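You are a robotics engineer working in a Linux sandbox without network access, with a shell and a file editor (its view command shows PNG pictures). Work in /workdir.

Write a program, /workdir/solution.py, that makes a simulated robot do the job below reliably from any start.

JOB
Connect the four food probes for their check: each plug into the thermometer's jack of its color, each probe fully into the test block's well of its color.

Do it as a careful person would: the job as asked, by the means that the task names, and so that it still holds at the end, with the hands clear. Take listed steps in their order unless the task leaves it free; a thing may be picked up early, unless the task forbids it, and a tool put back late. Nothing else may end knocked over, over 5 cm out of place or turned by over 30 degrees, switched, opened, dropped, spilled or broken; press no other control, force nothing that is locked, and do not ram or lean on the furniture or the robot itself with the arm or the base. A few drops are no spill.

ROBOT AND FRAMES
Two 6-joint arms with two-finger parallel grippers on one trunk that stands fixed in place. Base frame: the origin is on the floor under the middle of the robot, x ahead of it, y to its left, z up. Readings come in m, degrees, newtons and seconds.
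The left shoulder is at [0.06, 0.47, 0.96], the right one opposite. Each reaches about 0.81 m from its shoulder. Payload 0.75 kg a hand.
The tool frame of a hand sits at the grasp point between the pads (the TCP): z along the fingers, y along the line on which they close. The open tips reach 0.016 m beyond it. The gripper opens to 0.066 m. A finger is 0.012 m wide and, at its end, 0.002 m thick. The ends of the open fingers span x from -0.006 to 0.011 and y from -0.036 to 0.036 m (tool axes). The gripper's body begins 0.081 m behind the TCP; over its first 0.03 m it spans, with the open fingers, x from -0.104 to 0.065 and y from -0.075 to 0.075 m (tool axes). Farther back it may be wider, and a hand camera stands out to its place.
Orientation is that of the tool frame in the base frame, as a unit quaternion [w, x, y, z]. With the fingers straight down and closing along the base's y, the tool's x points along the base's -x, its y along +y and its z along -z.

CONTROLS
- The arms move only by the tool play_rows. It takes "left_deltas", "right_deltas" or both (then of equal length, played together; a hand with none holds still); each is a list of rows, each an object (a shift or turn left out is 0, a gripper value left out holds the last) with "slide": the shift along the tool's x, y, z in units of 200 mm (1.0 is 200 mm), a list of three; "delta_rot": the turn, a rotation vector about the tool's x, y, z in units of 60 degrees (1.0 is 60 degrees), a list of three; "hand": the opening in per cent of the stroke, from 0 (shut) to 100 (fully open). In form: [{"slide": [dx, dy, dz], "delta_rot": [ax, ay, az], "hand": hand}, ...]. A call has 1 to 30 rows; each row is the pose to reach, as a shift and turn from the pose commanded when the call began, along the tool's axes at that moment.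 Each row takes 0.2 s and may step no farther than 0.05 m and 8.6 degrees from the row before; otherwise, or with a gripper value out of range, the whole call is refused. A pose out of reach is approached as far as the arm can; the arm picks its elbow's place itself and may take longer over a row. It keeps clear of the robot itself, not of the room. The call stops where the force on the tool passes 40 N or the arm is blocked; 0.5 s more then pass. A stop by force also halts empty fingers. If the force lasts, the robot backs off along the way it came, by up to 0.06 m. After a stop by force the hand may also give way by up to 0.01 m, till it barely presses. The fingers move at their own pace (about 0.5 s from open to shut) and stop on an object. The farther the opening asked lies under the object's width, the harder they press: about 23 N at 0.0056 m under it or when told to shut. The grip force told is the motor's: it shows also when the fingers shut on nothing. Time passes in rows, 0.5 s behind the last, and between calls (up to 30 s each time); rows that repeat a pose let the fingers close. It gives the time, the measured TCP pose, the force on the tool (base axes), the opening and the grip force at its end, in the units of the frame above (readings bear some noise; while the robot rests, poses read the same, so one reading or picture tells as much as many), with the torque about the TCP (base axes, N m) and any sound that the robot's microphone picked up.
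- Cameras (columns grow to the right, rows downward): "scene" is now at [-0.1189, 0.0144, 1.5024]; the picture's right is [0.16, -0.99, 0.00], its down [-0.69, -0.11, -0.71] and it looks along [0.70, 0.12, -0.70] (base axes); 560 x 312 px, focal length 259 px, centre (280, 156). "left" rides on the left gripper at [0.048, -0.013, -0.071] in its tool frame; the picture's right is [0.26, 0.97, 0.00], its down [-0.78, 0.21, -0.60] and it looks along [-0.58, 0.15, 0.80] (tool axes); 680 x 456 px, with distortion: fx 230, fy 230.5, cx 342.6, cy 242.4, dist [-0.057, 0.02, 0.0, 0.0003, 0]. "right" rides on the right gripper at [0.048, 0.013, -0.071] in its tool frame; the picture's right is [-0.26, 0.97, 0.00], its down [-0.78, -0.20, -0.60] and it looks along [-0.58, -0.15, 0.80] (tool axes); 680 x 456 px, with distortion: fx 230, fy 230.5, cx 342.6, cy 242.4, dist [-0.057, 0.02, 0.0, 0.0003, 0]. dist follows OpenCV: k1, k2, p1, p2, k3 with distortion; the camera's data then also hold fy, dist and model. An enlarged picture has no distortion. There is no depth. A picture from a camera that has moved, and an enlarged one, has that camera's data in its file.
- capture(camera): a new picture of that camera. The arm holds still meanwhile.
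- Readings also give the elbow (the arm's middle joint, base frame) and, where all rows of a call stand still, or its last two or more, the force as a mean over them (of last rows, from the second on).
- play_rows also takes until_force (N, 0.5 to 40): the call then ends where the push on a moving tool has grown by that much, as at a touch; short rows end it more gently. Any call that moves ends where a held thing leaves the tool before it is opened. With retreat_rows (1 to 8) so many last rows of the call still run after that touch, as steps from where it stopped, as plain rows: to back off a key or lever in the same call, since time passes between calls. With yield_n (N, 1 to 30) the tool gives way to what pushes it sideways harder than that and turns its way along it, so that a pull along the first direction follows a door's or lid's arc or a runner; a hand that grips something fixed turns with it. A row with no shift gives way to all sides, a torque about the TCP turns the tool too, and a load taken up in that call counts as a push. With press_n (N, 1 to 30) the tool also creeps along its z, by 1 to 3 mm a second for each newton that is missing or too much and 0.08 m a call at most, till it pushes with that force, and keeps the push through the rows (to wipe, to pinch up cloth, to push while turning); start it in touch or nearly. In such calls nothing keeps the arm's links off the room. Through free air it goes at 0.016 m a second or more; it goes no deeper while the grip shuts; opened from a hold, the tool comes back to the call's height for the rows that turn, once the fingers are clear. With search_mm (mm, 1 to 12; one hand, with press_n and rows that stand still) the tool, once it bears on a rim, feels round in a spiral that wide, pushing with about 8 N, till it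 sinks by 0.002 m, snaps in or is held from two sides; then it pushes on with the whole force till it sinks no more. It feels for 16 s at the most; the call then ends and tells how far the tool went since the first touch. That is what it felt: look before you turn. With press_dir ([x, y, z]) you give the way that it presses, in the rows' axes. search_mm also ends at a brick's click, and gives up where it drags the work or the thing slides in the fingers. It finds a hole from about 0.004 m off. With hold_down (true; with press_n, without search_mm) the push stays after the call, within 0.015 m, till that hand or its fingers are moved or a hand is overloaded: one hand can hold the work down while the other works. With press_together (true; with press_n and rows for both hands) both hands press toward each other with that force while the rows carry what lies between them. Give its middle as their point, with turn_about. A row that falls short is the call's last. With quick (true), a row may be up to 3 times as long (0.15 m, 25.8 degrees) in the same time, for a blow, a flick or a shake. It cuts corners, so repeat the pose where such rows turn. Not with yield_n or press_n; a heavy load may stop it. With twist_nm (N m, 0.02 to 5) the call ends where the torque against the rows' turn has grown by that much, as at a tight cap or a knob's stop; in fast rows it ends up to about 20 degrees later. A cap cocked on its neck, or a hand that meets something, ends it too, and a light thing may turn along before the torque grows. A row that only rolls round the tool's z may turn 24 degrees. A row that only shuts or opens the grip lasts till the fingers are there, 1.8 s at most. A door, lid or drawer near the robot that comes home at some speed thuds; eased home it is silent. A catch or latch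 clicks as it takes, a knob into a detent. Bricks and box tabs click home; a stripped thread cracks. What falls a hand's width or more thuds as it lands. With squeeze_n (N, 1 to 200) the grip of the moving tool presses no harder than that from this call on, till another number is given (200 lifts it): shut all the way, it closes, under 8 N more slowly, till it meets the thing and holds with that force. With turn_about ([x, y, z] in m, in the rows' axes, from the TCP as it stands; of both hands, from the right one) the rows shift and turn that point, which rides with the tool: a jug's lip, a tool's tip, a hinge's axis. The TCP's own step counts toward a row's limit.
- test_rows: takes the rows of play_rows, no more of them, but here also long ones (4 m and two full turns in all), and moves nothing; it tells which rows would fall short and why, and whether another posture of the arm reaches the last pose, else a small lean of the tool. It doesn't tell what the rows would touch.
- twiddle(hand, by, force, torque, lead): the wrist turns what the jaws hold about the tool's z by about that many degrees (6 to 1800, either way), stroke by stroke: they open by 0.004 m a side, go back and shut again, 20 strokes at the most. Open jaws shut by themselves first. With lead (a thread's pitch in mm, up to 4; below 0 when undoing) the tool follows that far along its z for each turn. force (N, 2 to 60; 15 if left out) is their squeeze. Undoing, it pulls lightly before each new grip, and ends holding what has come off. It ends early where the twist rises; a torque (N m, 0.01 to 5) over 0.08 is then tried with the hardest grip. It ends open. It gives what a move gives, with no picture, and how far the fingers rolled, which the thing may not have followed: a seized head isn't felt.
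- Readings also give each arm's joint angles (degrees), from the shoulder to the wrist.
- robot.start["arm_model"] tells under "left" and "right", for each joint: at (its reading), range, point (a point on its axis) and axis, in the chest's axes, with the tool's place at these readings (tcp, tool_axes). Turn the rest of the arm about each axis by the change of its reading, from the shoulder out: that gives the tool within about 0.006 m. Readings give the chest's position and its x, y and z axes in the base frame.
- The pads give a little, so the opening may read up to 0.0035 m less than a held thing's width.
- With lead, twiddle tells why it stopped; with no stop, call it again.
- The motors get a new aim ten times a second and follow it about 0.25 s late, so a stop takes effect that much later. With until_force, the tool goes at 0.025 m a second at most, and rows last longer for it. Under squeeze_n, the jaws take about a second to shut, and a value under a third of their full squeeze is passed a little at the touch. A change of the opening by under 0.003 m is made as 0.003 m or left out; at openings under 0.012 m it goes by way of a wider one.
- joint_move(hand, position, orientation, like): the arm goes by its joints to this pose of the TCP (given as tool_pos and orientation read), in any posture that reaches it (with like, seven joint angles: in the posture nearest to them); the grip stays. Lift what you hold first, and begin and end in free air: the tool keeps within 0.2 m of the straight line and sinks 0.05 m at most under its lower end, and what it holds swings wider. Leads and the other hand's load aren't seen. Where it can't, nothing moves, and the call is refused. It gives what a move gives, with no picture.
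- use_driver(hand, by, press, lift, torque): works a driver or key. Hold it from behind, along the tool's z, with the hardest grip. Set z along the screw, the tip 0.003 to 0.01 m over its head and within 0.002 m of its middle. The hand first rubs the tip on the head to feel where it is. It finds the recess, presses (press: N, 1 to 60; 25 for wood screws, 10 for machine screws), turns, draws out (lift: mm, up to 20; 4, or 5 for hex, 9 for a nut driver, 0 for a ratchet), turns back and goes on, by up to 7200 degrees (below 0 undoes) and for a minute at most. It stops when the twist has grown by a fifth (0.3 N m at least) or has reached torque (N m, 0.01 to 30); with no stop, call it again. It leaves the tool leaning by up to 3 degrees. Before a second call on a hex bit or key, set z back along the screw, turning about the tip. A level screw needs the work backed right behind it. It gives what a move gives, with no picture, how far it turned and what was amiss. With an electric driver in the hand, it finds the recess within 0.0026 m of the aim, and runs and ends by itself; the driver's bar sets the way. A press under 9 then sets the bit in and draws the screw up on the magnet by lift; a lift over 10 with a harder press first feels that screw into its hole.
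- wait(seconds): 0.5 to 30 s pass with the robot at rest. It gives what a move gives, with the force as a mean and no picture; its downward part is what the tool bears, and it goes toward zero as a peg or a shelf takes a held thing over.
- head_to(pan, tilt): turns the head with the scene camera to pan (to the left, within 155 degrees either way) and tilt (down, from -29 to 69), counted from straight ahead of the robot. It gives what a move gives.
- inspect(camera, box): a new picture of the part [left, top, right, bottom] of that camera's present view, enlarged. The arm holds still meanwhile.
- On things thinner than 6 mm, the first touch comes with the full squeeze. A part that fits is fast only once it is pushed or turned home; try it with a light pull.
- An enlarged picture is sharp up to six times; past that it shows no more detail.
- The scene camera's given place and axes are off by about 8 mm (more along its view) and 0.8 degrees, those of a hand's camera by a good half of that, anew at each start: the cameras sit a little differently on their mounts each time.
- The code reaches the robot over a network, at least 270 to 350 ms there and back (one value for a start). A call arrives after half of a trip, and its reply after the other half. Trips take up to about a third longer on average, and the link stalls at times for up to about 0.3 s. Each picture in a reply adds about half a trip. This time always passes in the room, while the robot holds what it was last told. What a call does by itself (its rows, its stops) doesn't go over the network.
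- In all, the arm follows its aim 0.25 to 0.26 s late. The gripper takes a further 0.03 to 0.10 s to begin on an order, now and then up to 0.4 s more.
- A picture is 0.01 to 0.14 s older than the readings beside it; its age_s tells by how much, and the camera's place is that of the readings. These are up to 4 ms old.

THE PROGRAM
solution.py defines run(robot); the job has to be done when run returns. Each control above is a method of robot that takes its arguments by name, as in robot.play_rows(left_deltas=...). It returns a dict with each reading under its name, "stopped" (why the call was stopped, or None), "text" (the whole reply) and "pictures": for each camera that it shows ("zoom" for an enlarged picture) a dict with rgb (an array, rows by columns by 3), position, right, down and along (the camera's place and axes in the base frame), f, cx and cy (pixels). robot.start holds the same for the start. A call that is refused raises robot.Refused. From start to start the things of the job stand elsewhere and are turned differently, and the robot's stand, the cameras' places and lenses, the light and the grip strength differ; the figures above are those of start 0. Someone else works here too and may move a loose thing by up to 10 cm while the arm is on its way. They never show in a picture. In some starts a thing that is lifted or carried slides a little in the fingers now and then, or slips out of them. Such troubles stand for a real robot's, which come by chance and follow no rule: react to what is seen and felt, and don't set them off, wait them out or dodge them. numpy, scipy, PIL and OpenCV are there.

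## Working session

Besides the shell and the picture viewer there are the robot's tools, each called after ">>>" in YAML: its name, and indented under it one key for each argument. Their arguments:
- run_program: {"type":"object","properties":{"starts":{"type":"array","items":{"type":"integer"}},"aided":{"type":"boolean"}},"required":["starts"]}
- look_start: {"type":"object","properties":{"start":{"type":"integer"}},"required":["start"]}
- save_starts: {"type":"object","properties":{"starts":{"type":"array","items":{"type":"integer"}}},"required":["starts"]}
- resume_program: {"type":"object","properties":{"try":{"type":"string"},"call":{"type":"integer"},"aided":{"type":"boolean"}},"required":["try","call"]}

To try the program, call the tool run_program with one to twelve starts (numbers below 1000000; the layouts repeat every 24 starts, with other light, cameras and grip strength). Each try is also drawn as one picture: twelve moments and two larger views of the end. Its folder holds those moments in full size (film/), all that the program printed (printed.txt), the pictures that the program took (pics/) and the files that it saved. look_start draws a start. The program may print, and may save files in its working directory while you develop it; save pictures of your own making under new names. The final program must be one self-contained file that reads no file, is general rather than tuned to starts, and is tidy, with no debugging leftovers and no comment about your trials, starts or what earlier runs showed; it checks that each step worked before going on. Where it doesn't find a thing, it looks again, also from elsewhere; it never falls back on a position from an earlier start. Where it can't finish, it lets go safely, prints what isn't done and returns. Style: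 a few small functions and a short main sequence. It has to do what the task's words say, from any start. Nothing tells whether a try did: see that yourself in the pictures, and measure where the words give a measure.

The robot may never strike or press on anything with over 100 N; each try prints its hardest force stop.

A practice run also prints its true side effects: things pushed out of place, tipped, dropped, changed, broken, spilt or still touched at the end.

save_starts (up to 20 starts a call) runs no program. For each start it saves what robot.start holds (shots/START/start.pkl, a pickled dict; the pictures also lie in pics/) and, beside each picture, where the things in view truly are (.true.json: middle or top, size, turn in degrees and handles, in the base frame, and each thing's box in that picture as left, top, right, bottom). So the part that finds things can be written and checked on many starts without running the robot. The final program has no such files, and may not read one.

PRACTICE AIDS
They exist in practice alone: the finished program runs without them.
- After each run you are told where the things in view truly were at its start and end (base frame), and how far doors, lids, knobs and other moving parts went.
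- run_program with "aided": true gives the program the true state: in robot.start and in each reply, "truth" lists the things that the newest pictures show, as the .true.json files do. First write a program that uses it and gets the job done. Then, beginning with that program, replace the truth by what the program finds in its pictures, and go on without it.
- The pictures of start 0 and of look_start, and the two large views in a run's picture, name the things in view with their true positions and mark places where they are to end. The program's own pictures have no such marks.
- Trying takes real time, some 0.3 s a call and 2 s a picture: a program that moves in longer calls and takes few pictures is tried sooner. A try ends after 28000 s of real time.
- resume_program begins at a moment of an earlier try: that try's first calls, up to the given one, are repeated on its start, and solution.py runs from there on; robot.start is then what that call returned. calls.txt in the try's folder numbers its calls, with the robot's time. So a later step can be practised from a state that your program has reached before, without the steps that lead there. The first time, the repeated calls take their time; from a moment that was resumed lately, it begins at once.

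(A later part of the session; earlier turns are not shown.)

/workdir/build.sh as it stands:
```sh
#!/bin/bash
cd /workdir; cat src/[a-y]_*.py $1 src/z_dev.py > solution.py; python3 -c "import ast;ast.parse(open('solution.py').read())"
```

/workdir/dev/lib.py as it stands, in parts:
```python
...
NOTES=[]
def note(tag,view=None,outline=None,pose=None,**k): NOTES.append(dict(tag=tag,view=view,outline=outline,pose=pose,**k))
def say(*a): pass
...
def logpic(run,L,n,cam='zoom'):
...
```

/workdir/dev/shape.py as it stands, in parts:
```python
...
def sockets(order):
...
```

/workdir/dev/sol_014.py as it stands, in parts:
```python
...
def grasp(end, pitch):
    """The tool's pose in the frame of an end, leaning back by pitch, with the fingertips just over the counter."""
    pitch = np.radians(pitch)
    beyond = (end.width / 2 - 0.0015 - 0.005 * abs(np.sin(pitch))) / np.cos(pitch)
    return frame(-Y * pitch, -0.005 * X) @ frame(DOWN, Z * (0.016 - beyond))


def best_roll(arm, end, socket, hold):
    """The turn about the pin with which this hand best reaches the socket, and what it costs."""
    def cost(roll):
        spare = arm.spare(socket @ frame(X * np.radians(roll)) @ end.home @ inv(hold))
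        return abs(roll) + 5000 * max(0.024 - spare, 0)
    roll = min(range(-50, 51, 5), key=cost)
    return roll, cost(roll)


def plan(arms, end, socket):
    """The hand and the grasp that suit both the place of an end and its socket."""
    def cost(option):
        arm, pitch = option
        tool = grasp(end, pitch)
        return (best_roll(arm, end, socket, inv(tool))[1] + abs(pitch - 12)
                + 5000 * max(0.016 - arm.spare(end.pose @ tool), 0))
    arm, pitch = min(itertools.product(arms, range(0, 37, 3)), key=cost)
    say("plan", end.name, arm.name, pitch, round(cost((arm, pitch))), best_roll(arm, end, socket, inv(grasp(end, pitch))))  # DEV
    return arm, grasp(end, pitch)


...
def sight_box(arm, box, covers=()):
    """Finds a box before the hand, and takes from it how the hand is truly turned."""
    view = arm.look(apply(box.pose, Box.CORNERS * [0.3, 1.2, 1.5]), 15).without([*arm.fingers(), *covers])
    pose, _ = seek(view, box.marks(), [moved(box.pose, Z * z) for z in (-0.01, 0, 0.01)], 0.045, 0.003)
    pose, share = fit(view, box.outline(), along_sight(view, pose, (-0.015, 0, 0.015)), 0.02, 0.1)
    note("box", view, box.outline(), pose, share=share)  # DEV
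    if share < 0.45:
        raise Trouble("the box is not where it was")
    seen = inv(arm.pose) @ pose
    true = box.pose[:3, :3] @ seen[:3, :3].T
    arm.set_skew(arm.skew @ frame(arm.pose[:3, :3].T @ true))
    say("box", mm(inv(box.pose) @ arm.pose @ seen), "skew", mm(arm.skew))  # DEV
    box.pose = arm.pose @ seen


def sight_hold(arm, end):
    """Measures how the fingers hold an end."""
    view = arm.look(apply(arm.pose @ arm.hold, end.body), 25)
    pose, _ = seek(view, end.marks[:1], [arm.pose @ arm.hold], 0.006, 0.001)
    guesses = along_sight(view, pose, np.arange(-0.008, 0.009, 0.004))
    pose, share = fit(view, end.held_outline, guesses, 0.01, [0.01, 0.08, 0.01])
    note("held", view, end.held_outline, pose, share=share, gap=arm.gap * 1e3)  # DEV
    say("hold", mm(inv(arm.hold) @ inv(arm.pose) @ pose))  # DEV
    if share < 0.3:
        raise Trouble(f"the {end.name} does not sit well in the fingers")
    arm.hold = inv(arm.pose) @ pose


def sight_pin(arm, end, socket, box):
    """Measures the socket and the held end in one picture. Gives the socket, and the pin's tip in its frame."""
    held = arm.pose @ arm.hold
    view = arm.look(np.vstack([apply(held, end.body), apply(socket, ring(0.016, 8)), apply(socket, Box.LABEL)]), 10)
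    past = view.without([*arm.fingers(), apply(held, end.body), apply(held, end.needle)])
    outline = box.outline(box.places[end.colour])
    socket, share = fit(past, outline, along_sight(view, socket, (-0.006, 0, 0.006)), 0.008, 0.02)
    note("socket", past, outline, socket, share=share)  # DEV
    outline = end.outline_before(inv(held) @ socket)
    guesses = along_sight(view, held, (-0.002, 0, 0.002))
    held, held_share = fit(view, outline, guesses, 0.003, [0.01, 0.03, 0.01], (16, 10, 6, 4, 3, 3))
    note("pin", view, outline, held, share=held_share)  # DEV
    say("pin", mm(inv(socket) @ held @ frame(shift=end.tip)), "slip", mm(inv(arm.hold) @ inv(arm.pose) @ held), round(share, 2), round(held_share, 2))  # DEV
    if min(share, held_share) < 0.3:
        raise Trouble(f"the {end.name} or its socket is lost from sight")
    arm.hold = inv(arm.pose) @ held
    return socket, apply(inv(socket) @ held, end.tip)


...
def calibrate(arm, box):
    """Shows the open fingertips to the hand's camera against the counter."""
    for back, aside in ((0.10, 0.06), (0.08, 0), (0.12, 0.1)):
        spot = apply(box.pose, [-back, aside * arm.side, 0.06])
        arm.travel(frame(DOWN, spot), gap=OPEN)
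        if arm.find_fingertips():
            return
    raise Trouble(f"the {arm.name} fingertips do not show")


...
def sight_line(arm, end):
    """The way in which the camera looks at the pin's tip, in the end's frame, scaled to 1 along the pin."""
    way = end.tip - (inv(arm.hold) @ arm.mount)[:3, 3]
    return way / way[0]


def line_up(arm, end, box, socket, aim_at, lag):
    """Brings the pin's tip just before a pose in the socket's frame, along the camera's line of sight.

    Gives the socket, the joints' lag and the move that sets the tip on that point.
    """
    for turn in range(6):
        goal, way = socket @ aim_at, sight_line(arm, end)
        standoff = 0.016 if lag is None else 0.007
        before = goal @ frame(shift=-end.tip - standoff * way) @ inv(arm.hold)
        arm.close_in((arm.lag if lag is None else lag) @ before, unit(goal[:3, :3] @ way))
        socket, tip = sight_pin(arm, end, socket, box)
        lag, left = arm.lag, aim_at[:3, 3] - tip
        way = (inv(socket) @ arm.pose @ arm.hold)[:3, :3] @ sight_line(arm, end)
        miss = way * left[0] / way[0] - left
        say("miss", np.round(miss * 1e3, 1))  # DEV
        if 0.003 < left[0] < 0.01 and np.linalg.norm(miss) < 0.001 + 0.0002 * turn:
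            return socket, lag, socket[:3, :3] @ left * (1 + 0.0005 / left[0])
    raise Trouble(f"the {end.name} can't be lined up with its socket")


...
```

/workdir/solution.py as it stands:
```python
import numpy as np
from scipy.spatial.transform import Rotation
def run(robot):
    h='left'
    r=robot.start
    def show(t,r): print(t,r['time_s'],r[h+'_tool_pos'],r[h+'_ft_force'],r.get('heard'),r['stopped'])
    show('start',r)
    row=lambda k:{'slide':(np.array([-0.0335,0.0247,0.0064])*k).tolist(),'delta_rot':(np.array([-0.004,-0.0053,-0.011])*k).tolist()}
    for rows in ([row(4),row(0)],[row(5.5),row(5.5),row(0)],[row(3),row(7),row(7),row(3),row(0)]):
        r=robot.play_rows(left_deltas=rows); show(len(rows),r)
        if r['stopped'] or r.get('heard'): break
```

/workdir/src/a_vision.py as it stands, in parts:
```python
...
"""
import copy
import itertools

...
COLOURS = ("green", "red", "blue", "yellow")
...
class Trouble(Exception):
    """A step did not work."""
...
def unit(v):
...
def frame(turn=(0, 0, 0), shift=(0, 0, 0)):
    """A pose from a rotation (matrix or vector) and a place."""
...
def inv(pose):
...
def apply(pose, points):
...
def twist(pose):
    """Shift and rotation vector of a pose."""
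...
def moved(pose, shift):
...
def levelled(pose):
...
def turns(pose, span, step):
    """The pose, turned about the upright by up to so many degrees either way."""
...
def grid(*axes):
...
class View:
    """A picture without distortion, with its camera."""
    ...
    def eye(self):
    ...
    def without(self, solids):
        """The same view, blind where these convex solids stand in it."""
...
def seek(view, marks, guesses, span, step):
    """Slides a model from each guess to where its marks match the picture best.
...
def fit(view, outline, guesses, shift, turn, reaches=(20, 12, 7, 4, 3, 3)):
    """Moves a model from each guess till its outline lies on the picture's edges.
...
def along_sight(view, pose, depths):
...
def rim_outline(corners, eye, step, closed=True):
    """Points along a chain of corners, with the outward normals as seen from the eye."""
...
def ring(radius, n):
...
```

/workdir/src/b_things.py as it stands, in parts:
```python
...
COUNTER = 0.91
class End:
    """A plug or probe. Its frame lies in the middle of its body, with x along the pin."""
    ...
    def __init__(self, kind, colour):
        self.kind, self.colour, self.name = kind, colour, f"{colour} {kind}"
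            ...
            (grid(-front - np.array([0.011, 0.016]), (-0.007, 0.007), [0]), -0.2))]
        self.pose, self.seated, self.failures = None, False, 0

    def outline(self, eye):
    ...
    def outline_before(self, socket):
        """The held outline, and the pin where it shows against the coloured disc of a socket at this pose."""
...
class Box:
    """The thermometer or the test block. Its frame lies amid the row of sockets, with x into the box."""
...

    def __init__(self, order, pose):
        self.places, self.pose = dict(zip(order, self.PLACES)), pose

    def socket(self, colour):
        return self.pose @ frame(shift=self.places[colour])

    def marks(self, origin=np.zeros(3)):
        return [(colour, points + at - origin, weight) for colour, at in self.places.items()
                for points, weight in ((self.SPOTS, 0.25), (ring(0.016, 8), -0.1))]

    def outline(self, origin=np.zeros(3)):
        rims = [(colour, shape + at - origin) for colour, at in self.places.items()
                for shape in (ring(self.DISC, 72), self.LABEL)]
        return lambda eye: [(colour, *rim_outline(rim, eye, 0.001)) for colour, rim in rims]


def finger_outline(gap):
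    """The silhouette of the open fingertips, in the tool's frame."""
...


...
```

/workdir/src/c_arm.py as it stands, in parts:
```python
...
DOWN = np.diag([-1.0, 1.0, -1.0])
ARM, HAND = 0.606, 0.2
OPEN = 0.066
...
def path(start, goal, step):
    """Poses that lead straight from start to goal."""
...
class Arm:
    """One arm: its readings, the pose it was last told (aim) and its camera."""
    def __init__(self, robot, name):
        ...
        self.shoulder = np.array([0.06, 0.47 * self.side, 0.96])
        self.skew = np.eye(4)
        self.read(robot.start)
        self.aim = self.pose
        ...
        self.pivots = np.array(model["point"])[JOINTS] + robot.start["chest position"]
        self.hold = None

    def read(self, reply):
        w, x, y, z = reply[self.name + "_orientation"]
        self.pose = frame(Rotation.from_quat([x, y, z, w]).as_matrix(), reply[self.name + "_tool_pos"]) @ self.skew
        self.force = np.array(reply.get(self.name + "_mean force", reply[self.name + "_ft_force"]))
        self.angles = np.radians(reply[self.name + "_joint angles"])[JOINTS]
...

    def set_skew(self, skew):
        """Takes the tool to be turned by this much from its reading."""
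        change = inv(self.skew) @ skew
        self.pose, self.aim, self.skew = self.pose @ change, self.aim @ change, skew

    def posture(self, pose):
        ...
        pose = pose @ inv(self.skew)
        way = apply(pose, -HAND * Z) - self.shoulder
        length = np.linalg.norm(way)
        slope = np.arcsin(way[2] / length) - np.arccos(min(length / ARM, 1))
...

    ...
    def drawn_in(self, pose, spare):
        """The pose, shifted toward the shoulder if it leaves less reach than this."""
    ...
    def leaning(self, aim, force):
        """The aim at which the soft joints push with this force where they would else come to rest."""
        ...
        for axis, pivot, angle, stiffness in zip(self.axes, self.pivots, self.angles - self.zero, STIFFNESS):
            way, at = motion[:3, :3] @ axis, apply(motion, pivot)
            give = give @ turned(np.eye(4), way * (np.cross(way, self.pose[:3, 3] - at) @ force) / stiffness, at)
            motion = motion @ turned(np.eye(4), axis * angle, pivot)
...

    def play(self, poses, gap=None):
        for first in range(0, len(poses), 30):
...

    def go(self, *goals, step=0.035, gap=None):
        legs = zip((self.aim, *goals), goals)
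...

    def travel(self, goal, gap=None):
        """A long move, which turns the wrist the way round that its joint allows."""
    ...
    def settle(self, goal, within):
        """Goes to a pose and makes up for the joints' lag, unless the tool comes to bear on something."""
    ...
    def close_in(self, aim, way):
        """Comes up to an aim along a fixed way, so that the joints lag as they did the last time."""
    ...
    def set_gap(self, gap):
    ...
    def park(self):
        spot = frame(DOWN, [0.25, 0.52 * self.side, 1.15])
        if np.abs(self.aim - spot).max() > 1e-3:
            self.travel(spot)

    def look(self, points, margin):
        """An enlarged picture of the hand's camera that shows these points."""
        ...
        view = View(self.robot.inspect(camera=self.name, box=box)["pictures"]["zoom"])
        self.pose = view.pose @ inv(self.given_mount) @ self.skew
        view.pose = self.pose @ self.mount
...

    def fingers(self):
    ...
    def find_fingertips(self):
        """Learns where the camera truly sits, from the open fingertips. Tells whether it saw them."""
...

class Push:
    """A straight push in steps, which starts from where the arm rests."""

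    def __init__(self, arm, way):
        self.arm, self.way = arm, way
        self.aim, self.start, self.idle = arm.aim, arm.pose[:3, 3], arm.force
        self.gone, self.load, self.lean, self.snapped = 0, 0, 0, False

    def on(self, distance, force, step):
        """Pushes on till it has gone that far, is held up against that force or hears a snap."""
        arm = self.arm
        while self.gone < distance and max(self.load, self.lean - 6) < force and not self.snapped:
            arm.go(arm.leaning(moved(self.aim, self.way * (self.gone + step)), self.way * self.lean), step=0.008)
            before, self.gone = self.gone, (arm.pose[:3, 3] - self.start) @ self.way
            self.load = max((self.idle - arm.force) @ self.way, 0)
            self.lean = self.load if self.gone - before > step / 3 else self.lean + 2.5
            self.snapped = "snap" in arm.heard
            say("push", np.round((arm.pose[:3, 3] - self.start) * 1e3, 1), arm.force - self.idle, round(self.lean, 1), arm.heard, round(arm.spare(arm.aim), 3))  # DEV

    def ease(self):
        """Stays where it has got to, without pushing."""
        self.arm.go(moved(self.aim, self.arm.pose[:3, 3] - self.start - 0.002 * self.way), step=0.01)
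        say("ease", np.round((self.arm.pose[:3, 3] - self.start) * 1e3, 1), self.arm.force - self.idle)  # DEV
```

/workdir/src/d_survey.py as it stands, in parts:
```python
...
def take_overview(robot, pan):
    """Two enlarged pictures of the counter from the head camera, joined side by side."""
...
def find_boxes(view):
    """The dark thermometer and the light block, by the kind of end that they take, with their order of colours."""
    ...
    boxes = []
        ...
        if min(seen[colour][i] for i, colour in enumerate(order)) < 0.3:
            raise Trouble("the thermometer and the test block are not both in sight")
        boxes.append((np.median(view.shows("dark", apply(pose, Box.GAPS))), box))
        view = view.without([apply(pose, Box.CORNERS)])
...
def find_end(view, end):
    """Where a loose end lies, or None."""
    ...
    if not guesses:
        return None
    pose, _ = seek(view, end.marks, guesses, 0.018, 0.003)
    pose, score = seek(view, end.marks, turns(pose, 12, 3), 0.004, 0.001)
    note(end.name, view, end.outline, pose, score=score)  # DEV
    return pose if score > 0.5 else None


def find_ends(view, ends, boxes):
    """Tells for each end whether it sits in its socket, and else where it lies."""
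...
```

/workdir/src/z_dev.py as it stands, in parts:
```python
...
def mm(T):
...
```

```bash
cd /workdir && cp -r src dev/src_014 && python3 - <<'EOF'
import re
def sub(path, old, new):
    s=open(path).read(); assert s.count(old)==1,(path,old,s.count(old)); open(path,'w').write(s.replace(old,new))
b='src/b_things.py'
sub(b,'''        self.pose, self.seated, self.failures = None, False, 0
''','''        self.box, self.pose, self.failures = None, None, 0
        self.short = None  # how far it has yet to go, once its pin is in the socket

    @property
    def socket(self):
        return self.box.pose @ frame(shift=self.box.places[self.colour])
''')
s=open(b).read()
i=s.index('    def __init__(self, order, pose):'); j=s.index('def finger_outline')
s=s[:i]+'''    def __init__(self, order, pose):
        self.places, self.pose, self.free = dict(zip(order, self.PLACES)), pose, list(order)

    def marks(self):
        return [(colour, points + self.places[colour], weight / len(self.free)) for colour in self.free
                for points, weight in ((self.SPOTS, 1), (ring(0.016, 8), -0.4))]

    def outline(self, origin=np.zeros(3)):
        """The rims of the coloured labels, and of the discs round the free sockets."""
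        rims = [(colour, self.LABEL + at - origin) for colour, at in self.places.items()]
        rims += [(colour, ring(self.DISC, 72) + self.places[colour] - origin) for colour in self.free]
        return lambda eye: [(colour, *rim_outline(rim, eye, 0.001)) for colour, rim in rims]


'''+s[j:]
open(b,'w').write(s)

c='src/c_arm.py'
sub(c,'''        self.skew = np.eye(4)
        self.read(robot.start)''','''        self.offset, self.skew = np.zeros(3), np.eye(4)
        self.read(robot.start)''')
sub(c,'''        self.hold = None

    def read''','''        self.hold, self.calibrated = None, False

    def read''')
sub(c,'''        self.pose = frame(Rotation.from_quat([x, y, z, w]).as_matrix(), reply[self.name + "_tool_pos"]) @ self.skew
''','''        turn = Rotation.from_quat([x, y, z, w]).as_matrix()
        self.pose = frame(turn, reply[self.name + "_tool_pos"] + self.offset) @ self.skew
''')
sub(c,'''    def set_skew(self, skew):
        """Takes the tool to be turned by this much from its reading."""
        change = inv(self.skew) @ skew
        self.pose, self.aim, self.skew = self.pose @ change, self.aim @ change, skew
''','''    def correct(self, pose):
        """Takes this to be the tool's true pose, and corrects all further readings alike."""
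        shift, turn = pose[:3, 3] - self.pose[:3, 3], frame(self.pose[:3, :3].T @ pose[:3, :3])
        self.offset, self.skew = self.offset + shift, self.skew @ turn
        self.pose, self.aim = pose, moved(self.aim, shift) @ turn
''')
sub(c,'''        way = apply(pose, -HAND * Z) - self.shoulder
''','''        way = apply(pose, -HAND * Z) - self.offset - self.shoulder
''')
sub(c,'''apply(motion, pivot)
''','''apply(motion, pivot) + self.offset
''')
s=open(c).read()
i=s.index('    def play(self'); j=s.index('    def go(self')
s=s[:i]+'''    def play(self, poses, gap=None, firm=False):
        """Moves through these poses. Only a firm push may be stopped on the way."""
        for first in range(0, len(poses), 30):
            aims = [self.drawn_in(pose, 0.002) for pose in poses[first:first + 30]]
            steps = [twist(self.skew @ inv(self.aim) @ aim @ inv(self.skew)) for aim in aims]
            grip = {} if gap is None else {"hand": float(100 * gap / OPEN)}
            rows = [{"slide": (step[:3] / 0.2).tolist(), "delta_rot": (np.degrees(step[3:]) / 60).tolist(), **grip}
                    for step in steps]
            try:
                reply = self.robot.play_rows(**{self.name + "_deltas": rows})
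            except self.robot.Refused as refusal:
                raise Trouble(refusal) from refusal
            self.read(reply)
            self.aim = self.pose if reply["stopped"] else aims[-1]
            if reply["stopped"]: say("STOP", reply["stopped"], self.gap, self.force)  # DEV
            if self.hold is not None and self.gap < 0.008:
                self.hold = None
                raise Trouble("it slipped out of the fingers")
            if reply["stopped"] and not firm:
                raise Trouble(reply["stopped"])

'''+s[j:]
s=s.replace("self.pose = view.pose @ inv(self.given_mount) @ self.skew","self.pose = moved(view.pose, self.offset) @ inv(self.given_mount) @ self.skew")
s=s.replace('''        if np.abs(self.aim - spot).max() > 1e-3:
            self.travel(spot)''','''        if np.abs(self.aim - spot).max() > 1e-3:
            self.travel(spot)''')
i=s.index('class Push:')
s=s[:i]+'''class Push:
    """A straight push, which starts from where the arm rests."""

    def __init__(self, arm, way):
        self.arm, self.way = arm, way
        self.aim, self.start, self.idle = arm.aim, arm.pose[:3, 3], arm.force
        self.gone, self.snapped = 0, False

    def ahead(self, step, force):
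        return self.arm.leaning(moved(self.aim, self.way * (self.gone + step)), self.way * force)

    def play(self, poses):
        """Gives how much farther these poses took the tool."""
        self.arm.play(poses, firm=True)
        before, self.gone = self.gone, (self.arm.pose[:3, 3] - self.start) @ self.way
        self.snapped |= "snap" in self.arm.heard
        say("push", np.round((self.arm.pose[:3, 3] - self.start) * 1e3, 1), self.arm.force - self.idle, self.arm.heard, round(self.arm.spare(self.arm.aim), 3))  # DEV
        return self.gone - before

    def on(self, distance, force, step):
        """Pushes on in steps till it has gone that far, is held up against that force or hears a snap."""
        load = lean = 0
        while self.gone < distance and max(load, lean - 6) < force and not self.snapped:
            gain = self.play(path(self.arm.aim, self.ahead(step, lean), 0.008))
            load = max((self.idle - self.arm.force) @ self.way, 0)
            lean = load if gain > step / 3 else lean + 2.5

    def home(self, distance):
        """Pushes on in short thrusts, each firmer than the last that failed, till it hears the snap."""
        force = 14
        while self.gone < distance and force < 55 and not self.snapped:
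            peak = self.ahead(0.004, force)
            say("thrust", force)  # DEV
            if self.play(path(self.arm.aim, peak, 0.04) + [peak] * 2 + path(peak, self.ahead(0.004, 8), 0.04)) < 0.003:
                force += 5

    def ease(self):
        """Stays where it has got to, without pushing."""
        self.arm.go(moved(self.aim, self.arm.pose[:3, 3] - self.start - 0.002 * self.way), step=0.01)
        say("ease", np.round((self.arm.pose[:3, 3] - self.start) * 1e3, 1), self.arm.force - self.idle)  # DEV
'''
open(c,'w').write(s)

d='src/d_survey.py'
s=open(d).read()
s=s.replace("score > 0.5 else None","score > 0.68 else None")
i=s.index('def find_ends(')
s=s[:i]+'''def check_sockets(view, ends, boxes):
    """Sees whether the ends that were put in their sockets are still there."""
    for end in ends:
        end.box, end.pose = boxes[end.kind], None
        if end.short is not None:
            pose = end.socket @ end.home @ frame(shift=-X * end.short)
            _, score = seek(view, [(end.colour, grid((-0.012, -0.008, -0.004), (-0.003, 0.003), [0]), 1)], [pose], 0.004, 0.002)
            note("seated", view, end.outline, pose, score=score)  # DEV
            if score > 0.6:
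                end.pose = pose
                end.box.free.remove(end.colour)
            else:
                end.short = None


def find_ends(view, ends):
    """Looks for the ends whose place is not known, before the boxes."""
    boxes = {end.box for end in ends}
    back = max(box.pose[0, 3] for box in boxes) + 0.08
    view = view.without([apply(box.pose, Box.CORNERS) for box in boxes] + [grid((back, 2), (-2, 2), [COUNTER])])
    for end in sorted(ends, key=lambda end: (end.pose is None, -end.length)):
        if end.pose is None:
            end.pose = find_end(view, end)
        if end.pose is not None:
            view = view.without([apply(end.pose, end.body)])
'''
open(d,'w').write(s)
EOF
cat > src/e_job.py <<'EOF'


# Choosing a hand and its tilt

TOO_FAR = 120


def grasp(end, pitch):
    """The tool's pose in the frame of an end, leaning back by pitch, with the fingertips just over the counter."""
    pitch = np.radians(pitch)
    beyond = (end.width / 2 - 0.0015 - 0.005 * abs(np.sin(pitch))) / np.cos(pitch)
    return frame(-Y * pitch, -0.005 * X) @ frame(DOWN, Z * (0.016 - beyond))


def best_roll(arm, end, hold):
    """The turn about the pin with which this hand best reaches the socket, and what it costs."""
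    def cost(roll):
        spare = arm.spare(end.socket @ frame(X * np.radians(roll)) @ end.home @ inv(hold))
        return abs(roll) + 3 * max(abs(roll) - 20, 0) + 5000 * max(0.024 - spare, 0)
    roll = min(range(-30, 31, 5), key=cost)
    return frame(X * np.radians(roll)), cost(roll)


def plan(arms, end):
    """The hand and the grasp that suit both the place of an end and its socket."""
    def cost(option):
        arm, pitch = option
        tool = grasp(end, pitch)
        return (min(best_roll(arm, end, inv(tool))[1], TOO_FAR) + abs(pitch - 12)
                + 8000 * max(0.016 - arm.spare(end.pose @ tool), 0))
    arm, pitch = min(itertools.product(arms, range(0, 37, 3)), key=cost)
    say("plan", end.name, arm.name, pitch, round(cost((arm, pitch))), mm(best_roll(arm, end, inv(grasp(end, pitch)))[0]), "at", mm(inv(end.box.pose) @ end.pose))  # DEV
    return arm, grasp(end, pitch)


# Measuring with a hand's camera


def sight_end(arm, end, span):
    """Finds an end under the hand."""
    around = apply(end.pose, end.body + np.sign(end.body) * [span, span, 0])
    view = arm.look(around, 10).without(arm.fingers())
    pose, _ = seek(view, end.marks, turns(end.pose, 20, 10), span, span / 15)
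    pose, share = fit(view, end.outline, along_sight(view, pose, (-0.012, 0, 0.012)), 0.015, 0.1)
    note("end", view, end.outline, pose, share=share)  # DEV
    say("end", mm(inv(end.pose) @ pose))  # DEV
    if share < 0.5:
        raise Trouble("it is not where it was")
    end.pose = levelled(pose)


def sight_box(arm, box, span, covers=()):
    """Finds a box before the hand, and takes from it where the hand truly is."""
    view = arm.look(apply(box.pose, Box.CORNERS * [0.3, 1.2, 1.5]), 15).without([*arm.fingers(), *covers])
    pose, score = seek(view, box.marks(), [moved(box.pose, Z * z) for z in (-0.01, 0, 0.01)], span, 0.003)
    pose, share = fit(view, box.outline(), along_sight(view, pose, (-0.015, 0, 0.015)), 0.02, 0.1)
    note("box", view, box.outline(), pose, share=share, sc=score)  # DEV
    if share < 0.3 or np.linalg.norm(twist(inv(box.pose) @ pose)[3:]) > 0.2:
        raise Trouble("the box is not where it was")
    arm.correct(box.pose @ inv(pose) @ arm.pose)
    say("box", mm(inv(box.pose) @ pose), "offset", np.round(arm.offset * 1e3), "skew", mm(arm.skew), round(score, 2))  # DEV


def sight_hold(arm, end):
    """Measures how the fingers hold an end."""
    held = arm.pose @ arm.hold
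    view = arm.look(apply(held, end.body), 25)
    pose, _ = seek(view, end.marks[:1], [held], 0.006, 0.001)
    guesses = along_sight(view, pose, np.arange(-0.008, 0.009, 0.004))
    pose, share = fit(view, end.held_outline, guesses, 0.01, [0.01, 0.08, 0.01])
    note("held", view, end.held_outline, pose, share=share, gap=arm.gap * 1e3)  # DEV
    say("hold", mm(inv(arm.hold) @ inv(arm.pose) @ pose))  # DEV
    if share < 0.25:
        raise Trouble("it does not sit well in the fingers")
    arm.hold = inv(arm.pose) @ pose


def sight_pin(arm, end, socket):
    """Measures the socket and the held end in one picture. Gives the socket, and the pin's tip in its frame."""
    held = arm.pose @ arm.hold
    view = arm.look(np.vstack([apply(held, end.body), apply(socket, ring(0.016, 8)), apply(socket, Box.LABEL)]), 10)
    past = view.without([*arm.fingers(), apply(held, end.body), apply(held, end.needle)])
    outline = end.box.outline(end.box.places[end.colour])
    socket, share = fit(past, outline, along_sight(view, socket, (-0.006, 0, 0.006)), 0.008, 0.02)
    note("socket", past, outline, socket, share=share)  # DEV
    outline = end.outline_before(inv(held) @ socket)
    guesses = along_sight(view, held, (-0.002, 0, 0.002))
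    held, held_share = fit(view, outline, guesses, 0.003, [0.01, 0.03, 0.01], (16, 10, 6, 4, 3, 3))
    note("pin", view, outline, held, share=held_share)  # DEV
    say("pin", mm(inv(socket) @ held @ frame(shift=end.tip)), "slip", mm(inv(arm.hold) @ inv(arm.pose) @ held), round(share, 2), round(held_share, 2))  # DEV
    if min(share, held_share) < 0.2:
        raise Trouble("it or its socket is lost from sight")
    arm.hold = inv(arm.pose) @ held
    return socket, apply(inv(socket) @ held, end.tip)


# The steps


def calibrate(arm, boxes):
    """Shows the hand's camera the open fingertips, and the box on its side."""
    box = max((box for box in boxes.values() if box.free), key=lambda box: arm.side * box.pose[1, 3])
    for back, aside in ((0.10, 0.06), (0.08, 0), (0.12, 0.1)):
        arm.travel(frame(DOWN, apply(box.pose, [-back, aside * arm.side, 0.06])), gap=OPEN)
        if arm.find_fingertips():
            sight_box(arm, box, 0.045)
            arm.calibrated = True
            return
    raise Trouble(f"the {arm.name} fingertips do not show")


def back_up(arm, box):
    """Slides a light box back with the shut fingers till the ledge behind it holds it. Gives where its face is then."""
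    def before(back, up):
        tips = frame(-Y * np.radians(38), box.pose[:3, 3] - X * back + Z * up)
        return tips @ frame(DOWN) @ frame(shift=[0.005, 0, -0.016])
    arm.travel(before(0.07, 0.045), gap=0)
    sight_box(arm, box, 0.03)
    arm.settle(before(0.04, 0.01), 0.004)
    arm.close_in(arm.lag @ before(0.008, 0.01), X)
    push = Push(arm, X)
    push.on(0.11, 18, 0.005)
    push.ease()
    face = apply(arm.pose, [-0.005, 0, 0.016])[0]
    arm.go(moved(arm.aim, -0.03 * X), moved(arm.aim, 0.08 * Z - 0.05 * X))
    return face


def take(arm, end, tool):
    """Closes the fingers on the body of an end."""
    gap = end.width + 0.012
    arm.travel(moved(end.pose @ tool, 0.11 * Z), gap=0.04)
    arm.go(moved(end.pose @ tool, 0.07 * Z))
    sight_end(arm, end, 0.05 if end.failures else 0.03)
    arm.go(arm.lag @ moved(end.pose @ tool, 0.02 * Z), step=0.015, gap=gap)
    sight_end(arm, end, 0.012)
    arm.settle(end.pose @ tool, (0.004, 0.003, 0.0012))
    for _ in range(3):
        arm.set_gap(0)
        say("gap", arm.gap)  # DEV
        if end.width - 0.0035 < arm.gap < end.width + 0.001:
            hold = inv(arm.pose) @ end.pose
            arm.hold = moved(hold, -Y * hold[1, 3])
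            return
        if arm.gap < end.width:
            break
        arm.set_gap(gap)
        arm.settle(moved(arm.pose, 0.0025 * Z), (0.004, 0.003, 0.001))
    raise Trouble("the fingers did not get it alone")


def before_socket(end, height):
    return end.socket @ frame(shift=[-0.03, 0, height] - end.tip)


def carry(arm, end):
    """Brings a held end before its socket, high enough that its lead is laid over the others."""
    arm.go(moved(arm.aim, LIFT * Z), step=0.02)
    sight_hold(arm, end)
    roll, cost = best_roll(arm, end, arm.hold)
    arm.travel(before_socket(end, LIFT - 0.02) @ roll @ inv(arm.hold))
    if cost > TOO_FAR + 30:
        raise Trouble(f"the {arm.name} hand can't reach the socket with this hold")
    arm.go(before_socket(end, 0.022) @ roll @ inv(arm.hold), step=0.015)
    sight_hold(arm, end)
    held = arm.pose @ arm.hold
    sight_box(arm, end.box, 0.025, [apply(held, end.body), apply(held, end.needle)])


def sight_line(arm, end):
    """The way in which the camera looks at the pin's tip, in the end's frame, scaled to 1 along the pin."""
    way = end.tip - (inv(arm.hold) @ arm.mount)[:3, 3]
    return way / way[0]


def line_up(arm, end, socket, aim_at, lag):
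    """Brings the pin's tip just before a pose in the socket's frame, along the camera's line of sight.

    Gives the socket, the joints' lag and the move that sets the tip on that point.
    """
    for turn in range(6):
        goal, way = socket @ aim_at, sight_line(arm, end)
        standoff = 0.016 if lag is None else 0.007
        before = goal @ frame(shift=-end.tip - standoff * way) @ inv(arm.hold)
        arm.close_in((arm.lag if lag is None else lag) @ before, unit(goal[:3, :3] @ way))
        socket, tip = sight_pin(arm, end, socket)
        lag, left = arm.lag, aim_at[:3, 3] - tip
        way = (inv(socket) @ arm.pose @ arm.hold)[:3, :3] @ sight_line(arm, end)
        miss = way * left[0] / way[0] - left
        say("miss", np.round(miss * 1e3, 1))  # DEV
        if 0.003 < left[0] < 0.01 and np.linalg.norm(miss) < 0.001 + 0.0002 * turn:
            return socket, lag, socket[:3, :3] @ left * (1 + 0.0005 / left[0])
    raise Trouble("it can't be lined up with its socket")


def enter(arm, end):
    """Feeds the pin of a held end into its socket. Gives the push that is under way."""
    socket, lag, roll = end.socket, None, best_roll(arm, end, arm.hold)[0]
    for bias in np.vstack([np.zeros((3, 3)), ring(0.001, 4)]):
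        socket, lag, way = line_up(arm, end, socket, moved(roll, bias), lag)
        arm.go(moved(arm.aim, way), step=0.003)
        push = Push(arm, socket[:3, 0])
        push.on(0.007, 8, 0.002)
        socket, tip = sight_pin(arm, end, socket)
        if push.snapped or tip[0] > 0.0045 and np.linalg.norm(tip[1:]) < 0.003:
            end.short = max(end.pin - tip[0], 0.003)
            return push
        push.ease()
        arm.go(moved(arm.aim, -push.way * (push.gone + 0.012)), step=0.006)
    raise Trouble("its pin does not find the hole")


def seat(end, push):
    """Pushes an end whose pin is in the socket till it snaps home."""
    limit = push.gone + end.short
    push.on(limit, 6, 0.004)
    push.home(limit + 0.012)
    end.short = 0 if push.snapped else max(limit - push.gone, 0.003)
    push.ease()
    if not push.snapped:
        raise Trouble("it did not snap home")


def connect(arm, end, tool):
    take(arm, end, tool)
    if end.short is None:
        carry(arm, end)
        seat(end, enter(arm, end))
    else:
        seat(end, Push(arm, end.socket[:3, 0]))


def put_down(arm, end):
    """Lays a held end on the counter before its socket, where either hand can take it anew."""
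    spot = arm.drawn_in(before_socket(end, end.width / 2 + 0.002 - Box.HEIGHT) @ inv(arm.hold), 0.025)
    arm.go(moved(arm.aim, -0.015 * X), moved(spot, 0.03 * Z), step=0.015)
    arm.settle(spot, (0.01, 0.01, 0.002))


def let_go(arm, end):
    """Leaves an end in its socket or on the counter, and lifts the hand clear."""
    if arm.hold is not None and end.short is None:
        with contextlib.suppress(Trouble):
            put_down(arm, end)
    arm.hold = None
    with contextlib.suppress(Trouble):
        arm.set_gap(end.width + 0.010)
        up = arm.aim @ frame(shift=-0.035 * Z)
        arm.go(up, moved(up, 0.07 * Z - 0.03 * X), step=0.02)
EOF
cat > src/f_main.py <<'EOF'


# The job

TRIES = 6
LIFT = 0.10


class Bench:
    """The arms, and what is known of the boxes and the ends."""

    def __init__(self, robot):
        self.robot, self.arms = robot, [Arm(robot, name) for name in ("left", "right")]
        self.ends = [End(kind, colour) for kind in End.SIZES for colour in COLOURS]
        self.boxes, self.rests = {}, dict.fromkeys(End.SIZES, np.inf)

    def survey(self):
        """Finds the boxes and the ends, with the arms out of the way. Looks from elsewhere for what is missing."""
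        for arm in self.arms:
            arm.park()
        for pan in (0, 12, -12, 0):
            view = take_overview(self.robot, pan)
            self.boxes = find_boxes(view)
            if self.boxes:
                break
        else:
            raise Trouble("the thermometer and the test block are not both in sight")
        check_sockets(view, self.ends, self.boxes)
        find_ends(view, self.ends)

    def next_end(self):
        """Plugs come before probes, and the sockets nearest to the other box first, so that no lead is in the way."""
        middle = np.mean([box.pose[1, 3] for box in self.boxes.values()])
        left = [end for end in self.ends if end.short != 0 and end.failures < TRIES]
        return min(left, default=None,
                   key=lambda end: (end.kind != "plug", end.failures // 2, abs(end.socket[1, 3] - middle)))

    def work_on(self, end):
        """Does the next step for an end: backs its box up against the ledge, or connects it."""
        loose = end.short is None and end.box.pose[0, 3] < self.rests[end.kind] - 0.012
        say("rest", end.kind, round(end.box.pose[0, 3] - self.rests[end.kind], 4))  # DEV
        if loose:
            arm = min(self.arms, key=lambda arm: np.linalg.norm(arm.shoulder - end.box.pose[:3, 3]))
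        elif end.pose is None:
            raise Trouble("it is not in sight")
        else:
            arm, tool = plan(self.arms, end)
        try:
            if not arm.calibrated:
                calibrate(arm, self.boxes)
            if loose:
                self.rests[end.kind] = back_up(arm, end.box)
            else:
                connect(arm, end, tool)
        finally:
            let_go(arm, end)


def run(robot):
    bench = Bench(robot)
    try:
        for _ in range(TRIES * len(bench.ends)):
            bench.survey()
            end = bench.next_end()
            if end is None:
                break
            try:
                bench.work_on(end)
            except Trouble as trouble:
                end.failures += 1
                print(f"{end.name}: {trouble}")
                say("TROUBLE", end.name, trouble)  # DEV
    except Trouble as trouble:
        print(trouble)
    left = [end.name for end in bench.ends if end.short != 0]
    print("Not connected: " + ", ".join(left) if left else "All plugs and probes are seated.")
EOF
python3 - <<'EOF'
def sub(path, old, new):
    s=open(path).read(); assert s.count(old)==1,(path,old,s.count(old)); open(path,'w').write(s.replace(old,new))
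sub('/workdir/src/a_vision.py','import copy\n','import contextlib\nimport copy\n')
sub('/workdir/src/d_survey.py','''            raise Trouble("the thermometer and the test block are not both in sight")
''','''            return None
''')
EOF
./build.sh; cat > t11.py <<'EOF'
exec(open('dev/lib.py').read())
import time
for run in ('014_start24','014_start25','014_start27','014_start28'):
    L,N,S=load(run)
    cs=[i+1 for i,(n,k,r) in enumerate(L) if n=='inspect' and k['camera']=='scene']
    for a,b in list(zip(cs[::2],cs[1::2]))[3::3]:
        t=[logpic(run,L,n) for n in (a,b)]; view=View({**t[0],'rgb':np.hstack([x['rgb'] for x in t])})
        t0=time.time(); boxes=find_boxes(view)
        ends=[End(k,c) for k in End.SIZES for c in COLOURS]
        for e in ends: e.short=0
        NOTES.clear(); check_sockets(view,ends,boxes); sc=[round(float(n['score']),2) for n in NOTES]; NOTES.clear(); find_ends(view,ends)
        print(run,b,[np.round(bx.pose[:2,3],3) for bx in boxes.values()],sc,[round(float(n['score']),2) for n in NOTES],round(time.time()-t0,1))
EOF
python3 t11.py
```

```text
014_start24 126 [array([ 0.487, -0.08 ]), array([0.48 , 0.191])] [1.0, 0.32, 1.0, 0.25, 0.0, 0.0, 0.0, 0.0] [0.94, 0.97, 0.96, 0.99, 0.98, 1.0] 1.8
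014_start24 252 [array([ 0.487, -0.081]), array([0.48 , 0.191])] [1.0, 1.0, 1.0, 1.0, 1.0, 0.0, 0.0, 0.0] [0.98, 0.97, 0.99] 1.3
014_start24 363 [array([ 0.487, -0.081]), array([0.48 , 0.191])] [1.0, 1.0, 1.0, 1.0, 1.0, 1.0, 1.0, 0.0] [0.98] 0.9
014_start25 138 [array([ 0.425, -0.195]), array([0.419, 0.141])] [1.0, 0.24, 1.0, 0.13, 0.0, 0.0, 0.0, 0.0] [0.97, 1.0, 0.97, 0.97, 1.0, 1.0] 1.8
014_start25 264 [array([ 0.425, -0.195]), array([0.419, 0.141])] [1.0, 1.0, 1.0, 1.0, 1.0, 0.0, 0.0, 0.0] [0.99, 0.97, 0.97] 1.3
014_start25 396 [array([ 0.425, -0.195]), array([0.419, 0.141])] [1.0, 1.0, 1.0, 1.0, 1.0, 1.0, 1.0, 1.0] [] 0.8
014_start27 140 [array([ 0.448, -0.198]), array([0.452, 0.122])] [1.0, 0.08, 1.0, 0.08, 0.18, 0.0, 0.0, 0.0] [0.97, 1.0, 0.94, 0.99, 0.99, 1.0] 1.7
014_start27 255 [array([ 0.448, -0.198]), array([0.452, 0.12 ])] [1.0, 1.0, 1.0, 1.0, 1.0, 0.0, 0.0, 0.0] [0.98, 0.95, 0.99] 1.3
014_start27 362 [array([ 0.448, -0.198]), array([0.452, 0.12 ])] [1.0, 1.0, 1.0, 1.0, 1.0, 1.0, 1.0, 0.0] [0.48] 0.9
014_start28 144 [array([ 0.465, -0.344]), array([ 0.461, -0.036])] [1.0, 0.18, 1.0, 0.23, 0.0, 0.0, 0.0, 0.03] [0.99, 0.98, 0.96, 0.93, 0.98, 1.0] 1.7
014_start28 245 [array([ 0.465, -0.345]), array([ 0.462, -0.035])] [1.0, 0.26, 1.0, 1.0, 1.0, 0.0, 0.0, 0.0] [0.98, 0.98, 0.9, 1.0] 1.4
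014_start28 344 [array([ 0.465, -0.344]), array([ 0.462, -0.035])] [1.0, 0.27, 1.0, 1.0, 1.0, 1.0, 1.0, 0.0] [0.97, 0.99] 1.1
```

```bash
cd /workdir && python3 - <<'EOF'
def sub(path, old, new):
    s=open(path).read(); assert s.count(old)==1,(path,old,s.count(old)); open(path,'w').write(s.replace(old,new))
sub('src/e_job.py','''    arm.go(moved(arm.aim, -0.03 * X), moved(arm.aim, 0.08 * Z - 0.05 * X))
''','''    arm.go(moved(arm.aim, -0.02 * X))
''')
EOF
./build.sh
```

```text
(no output)
```

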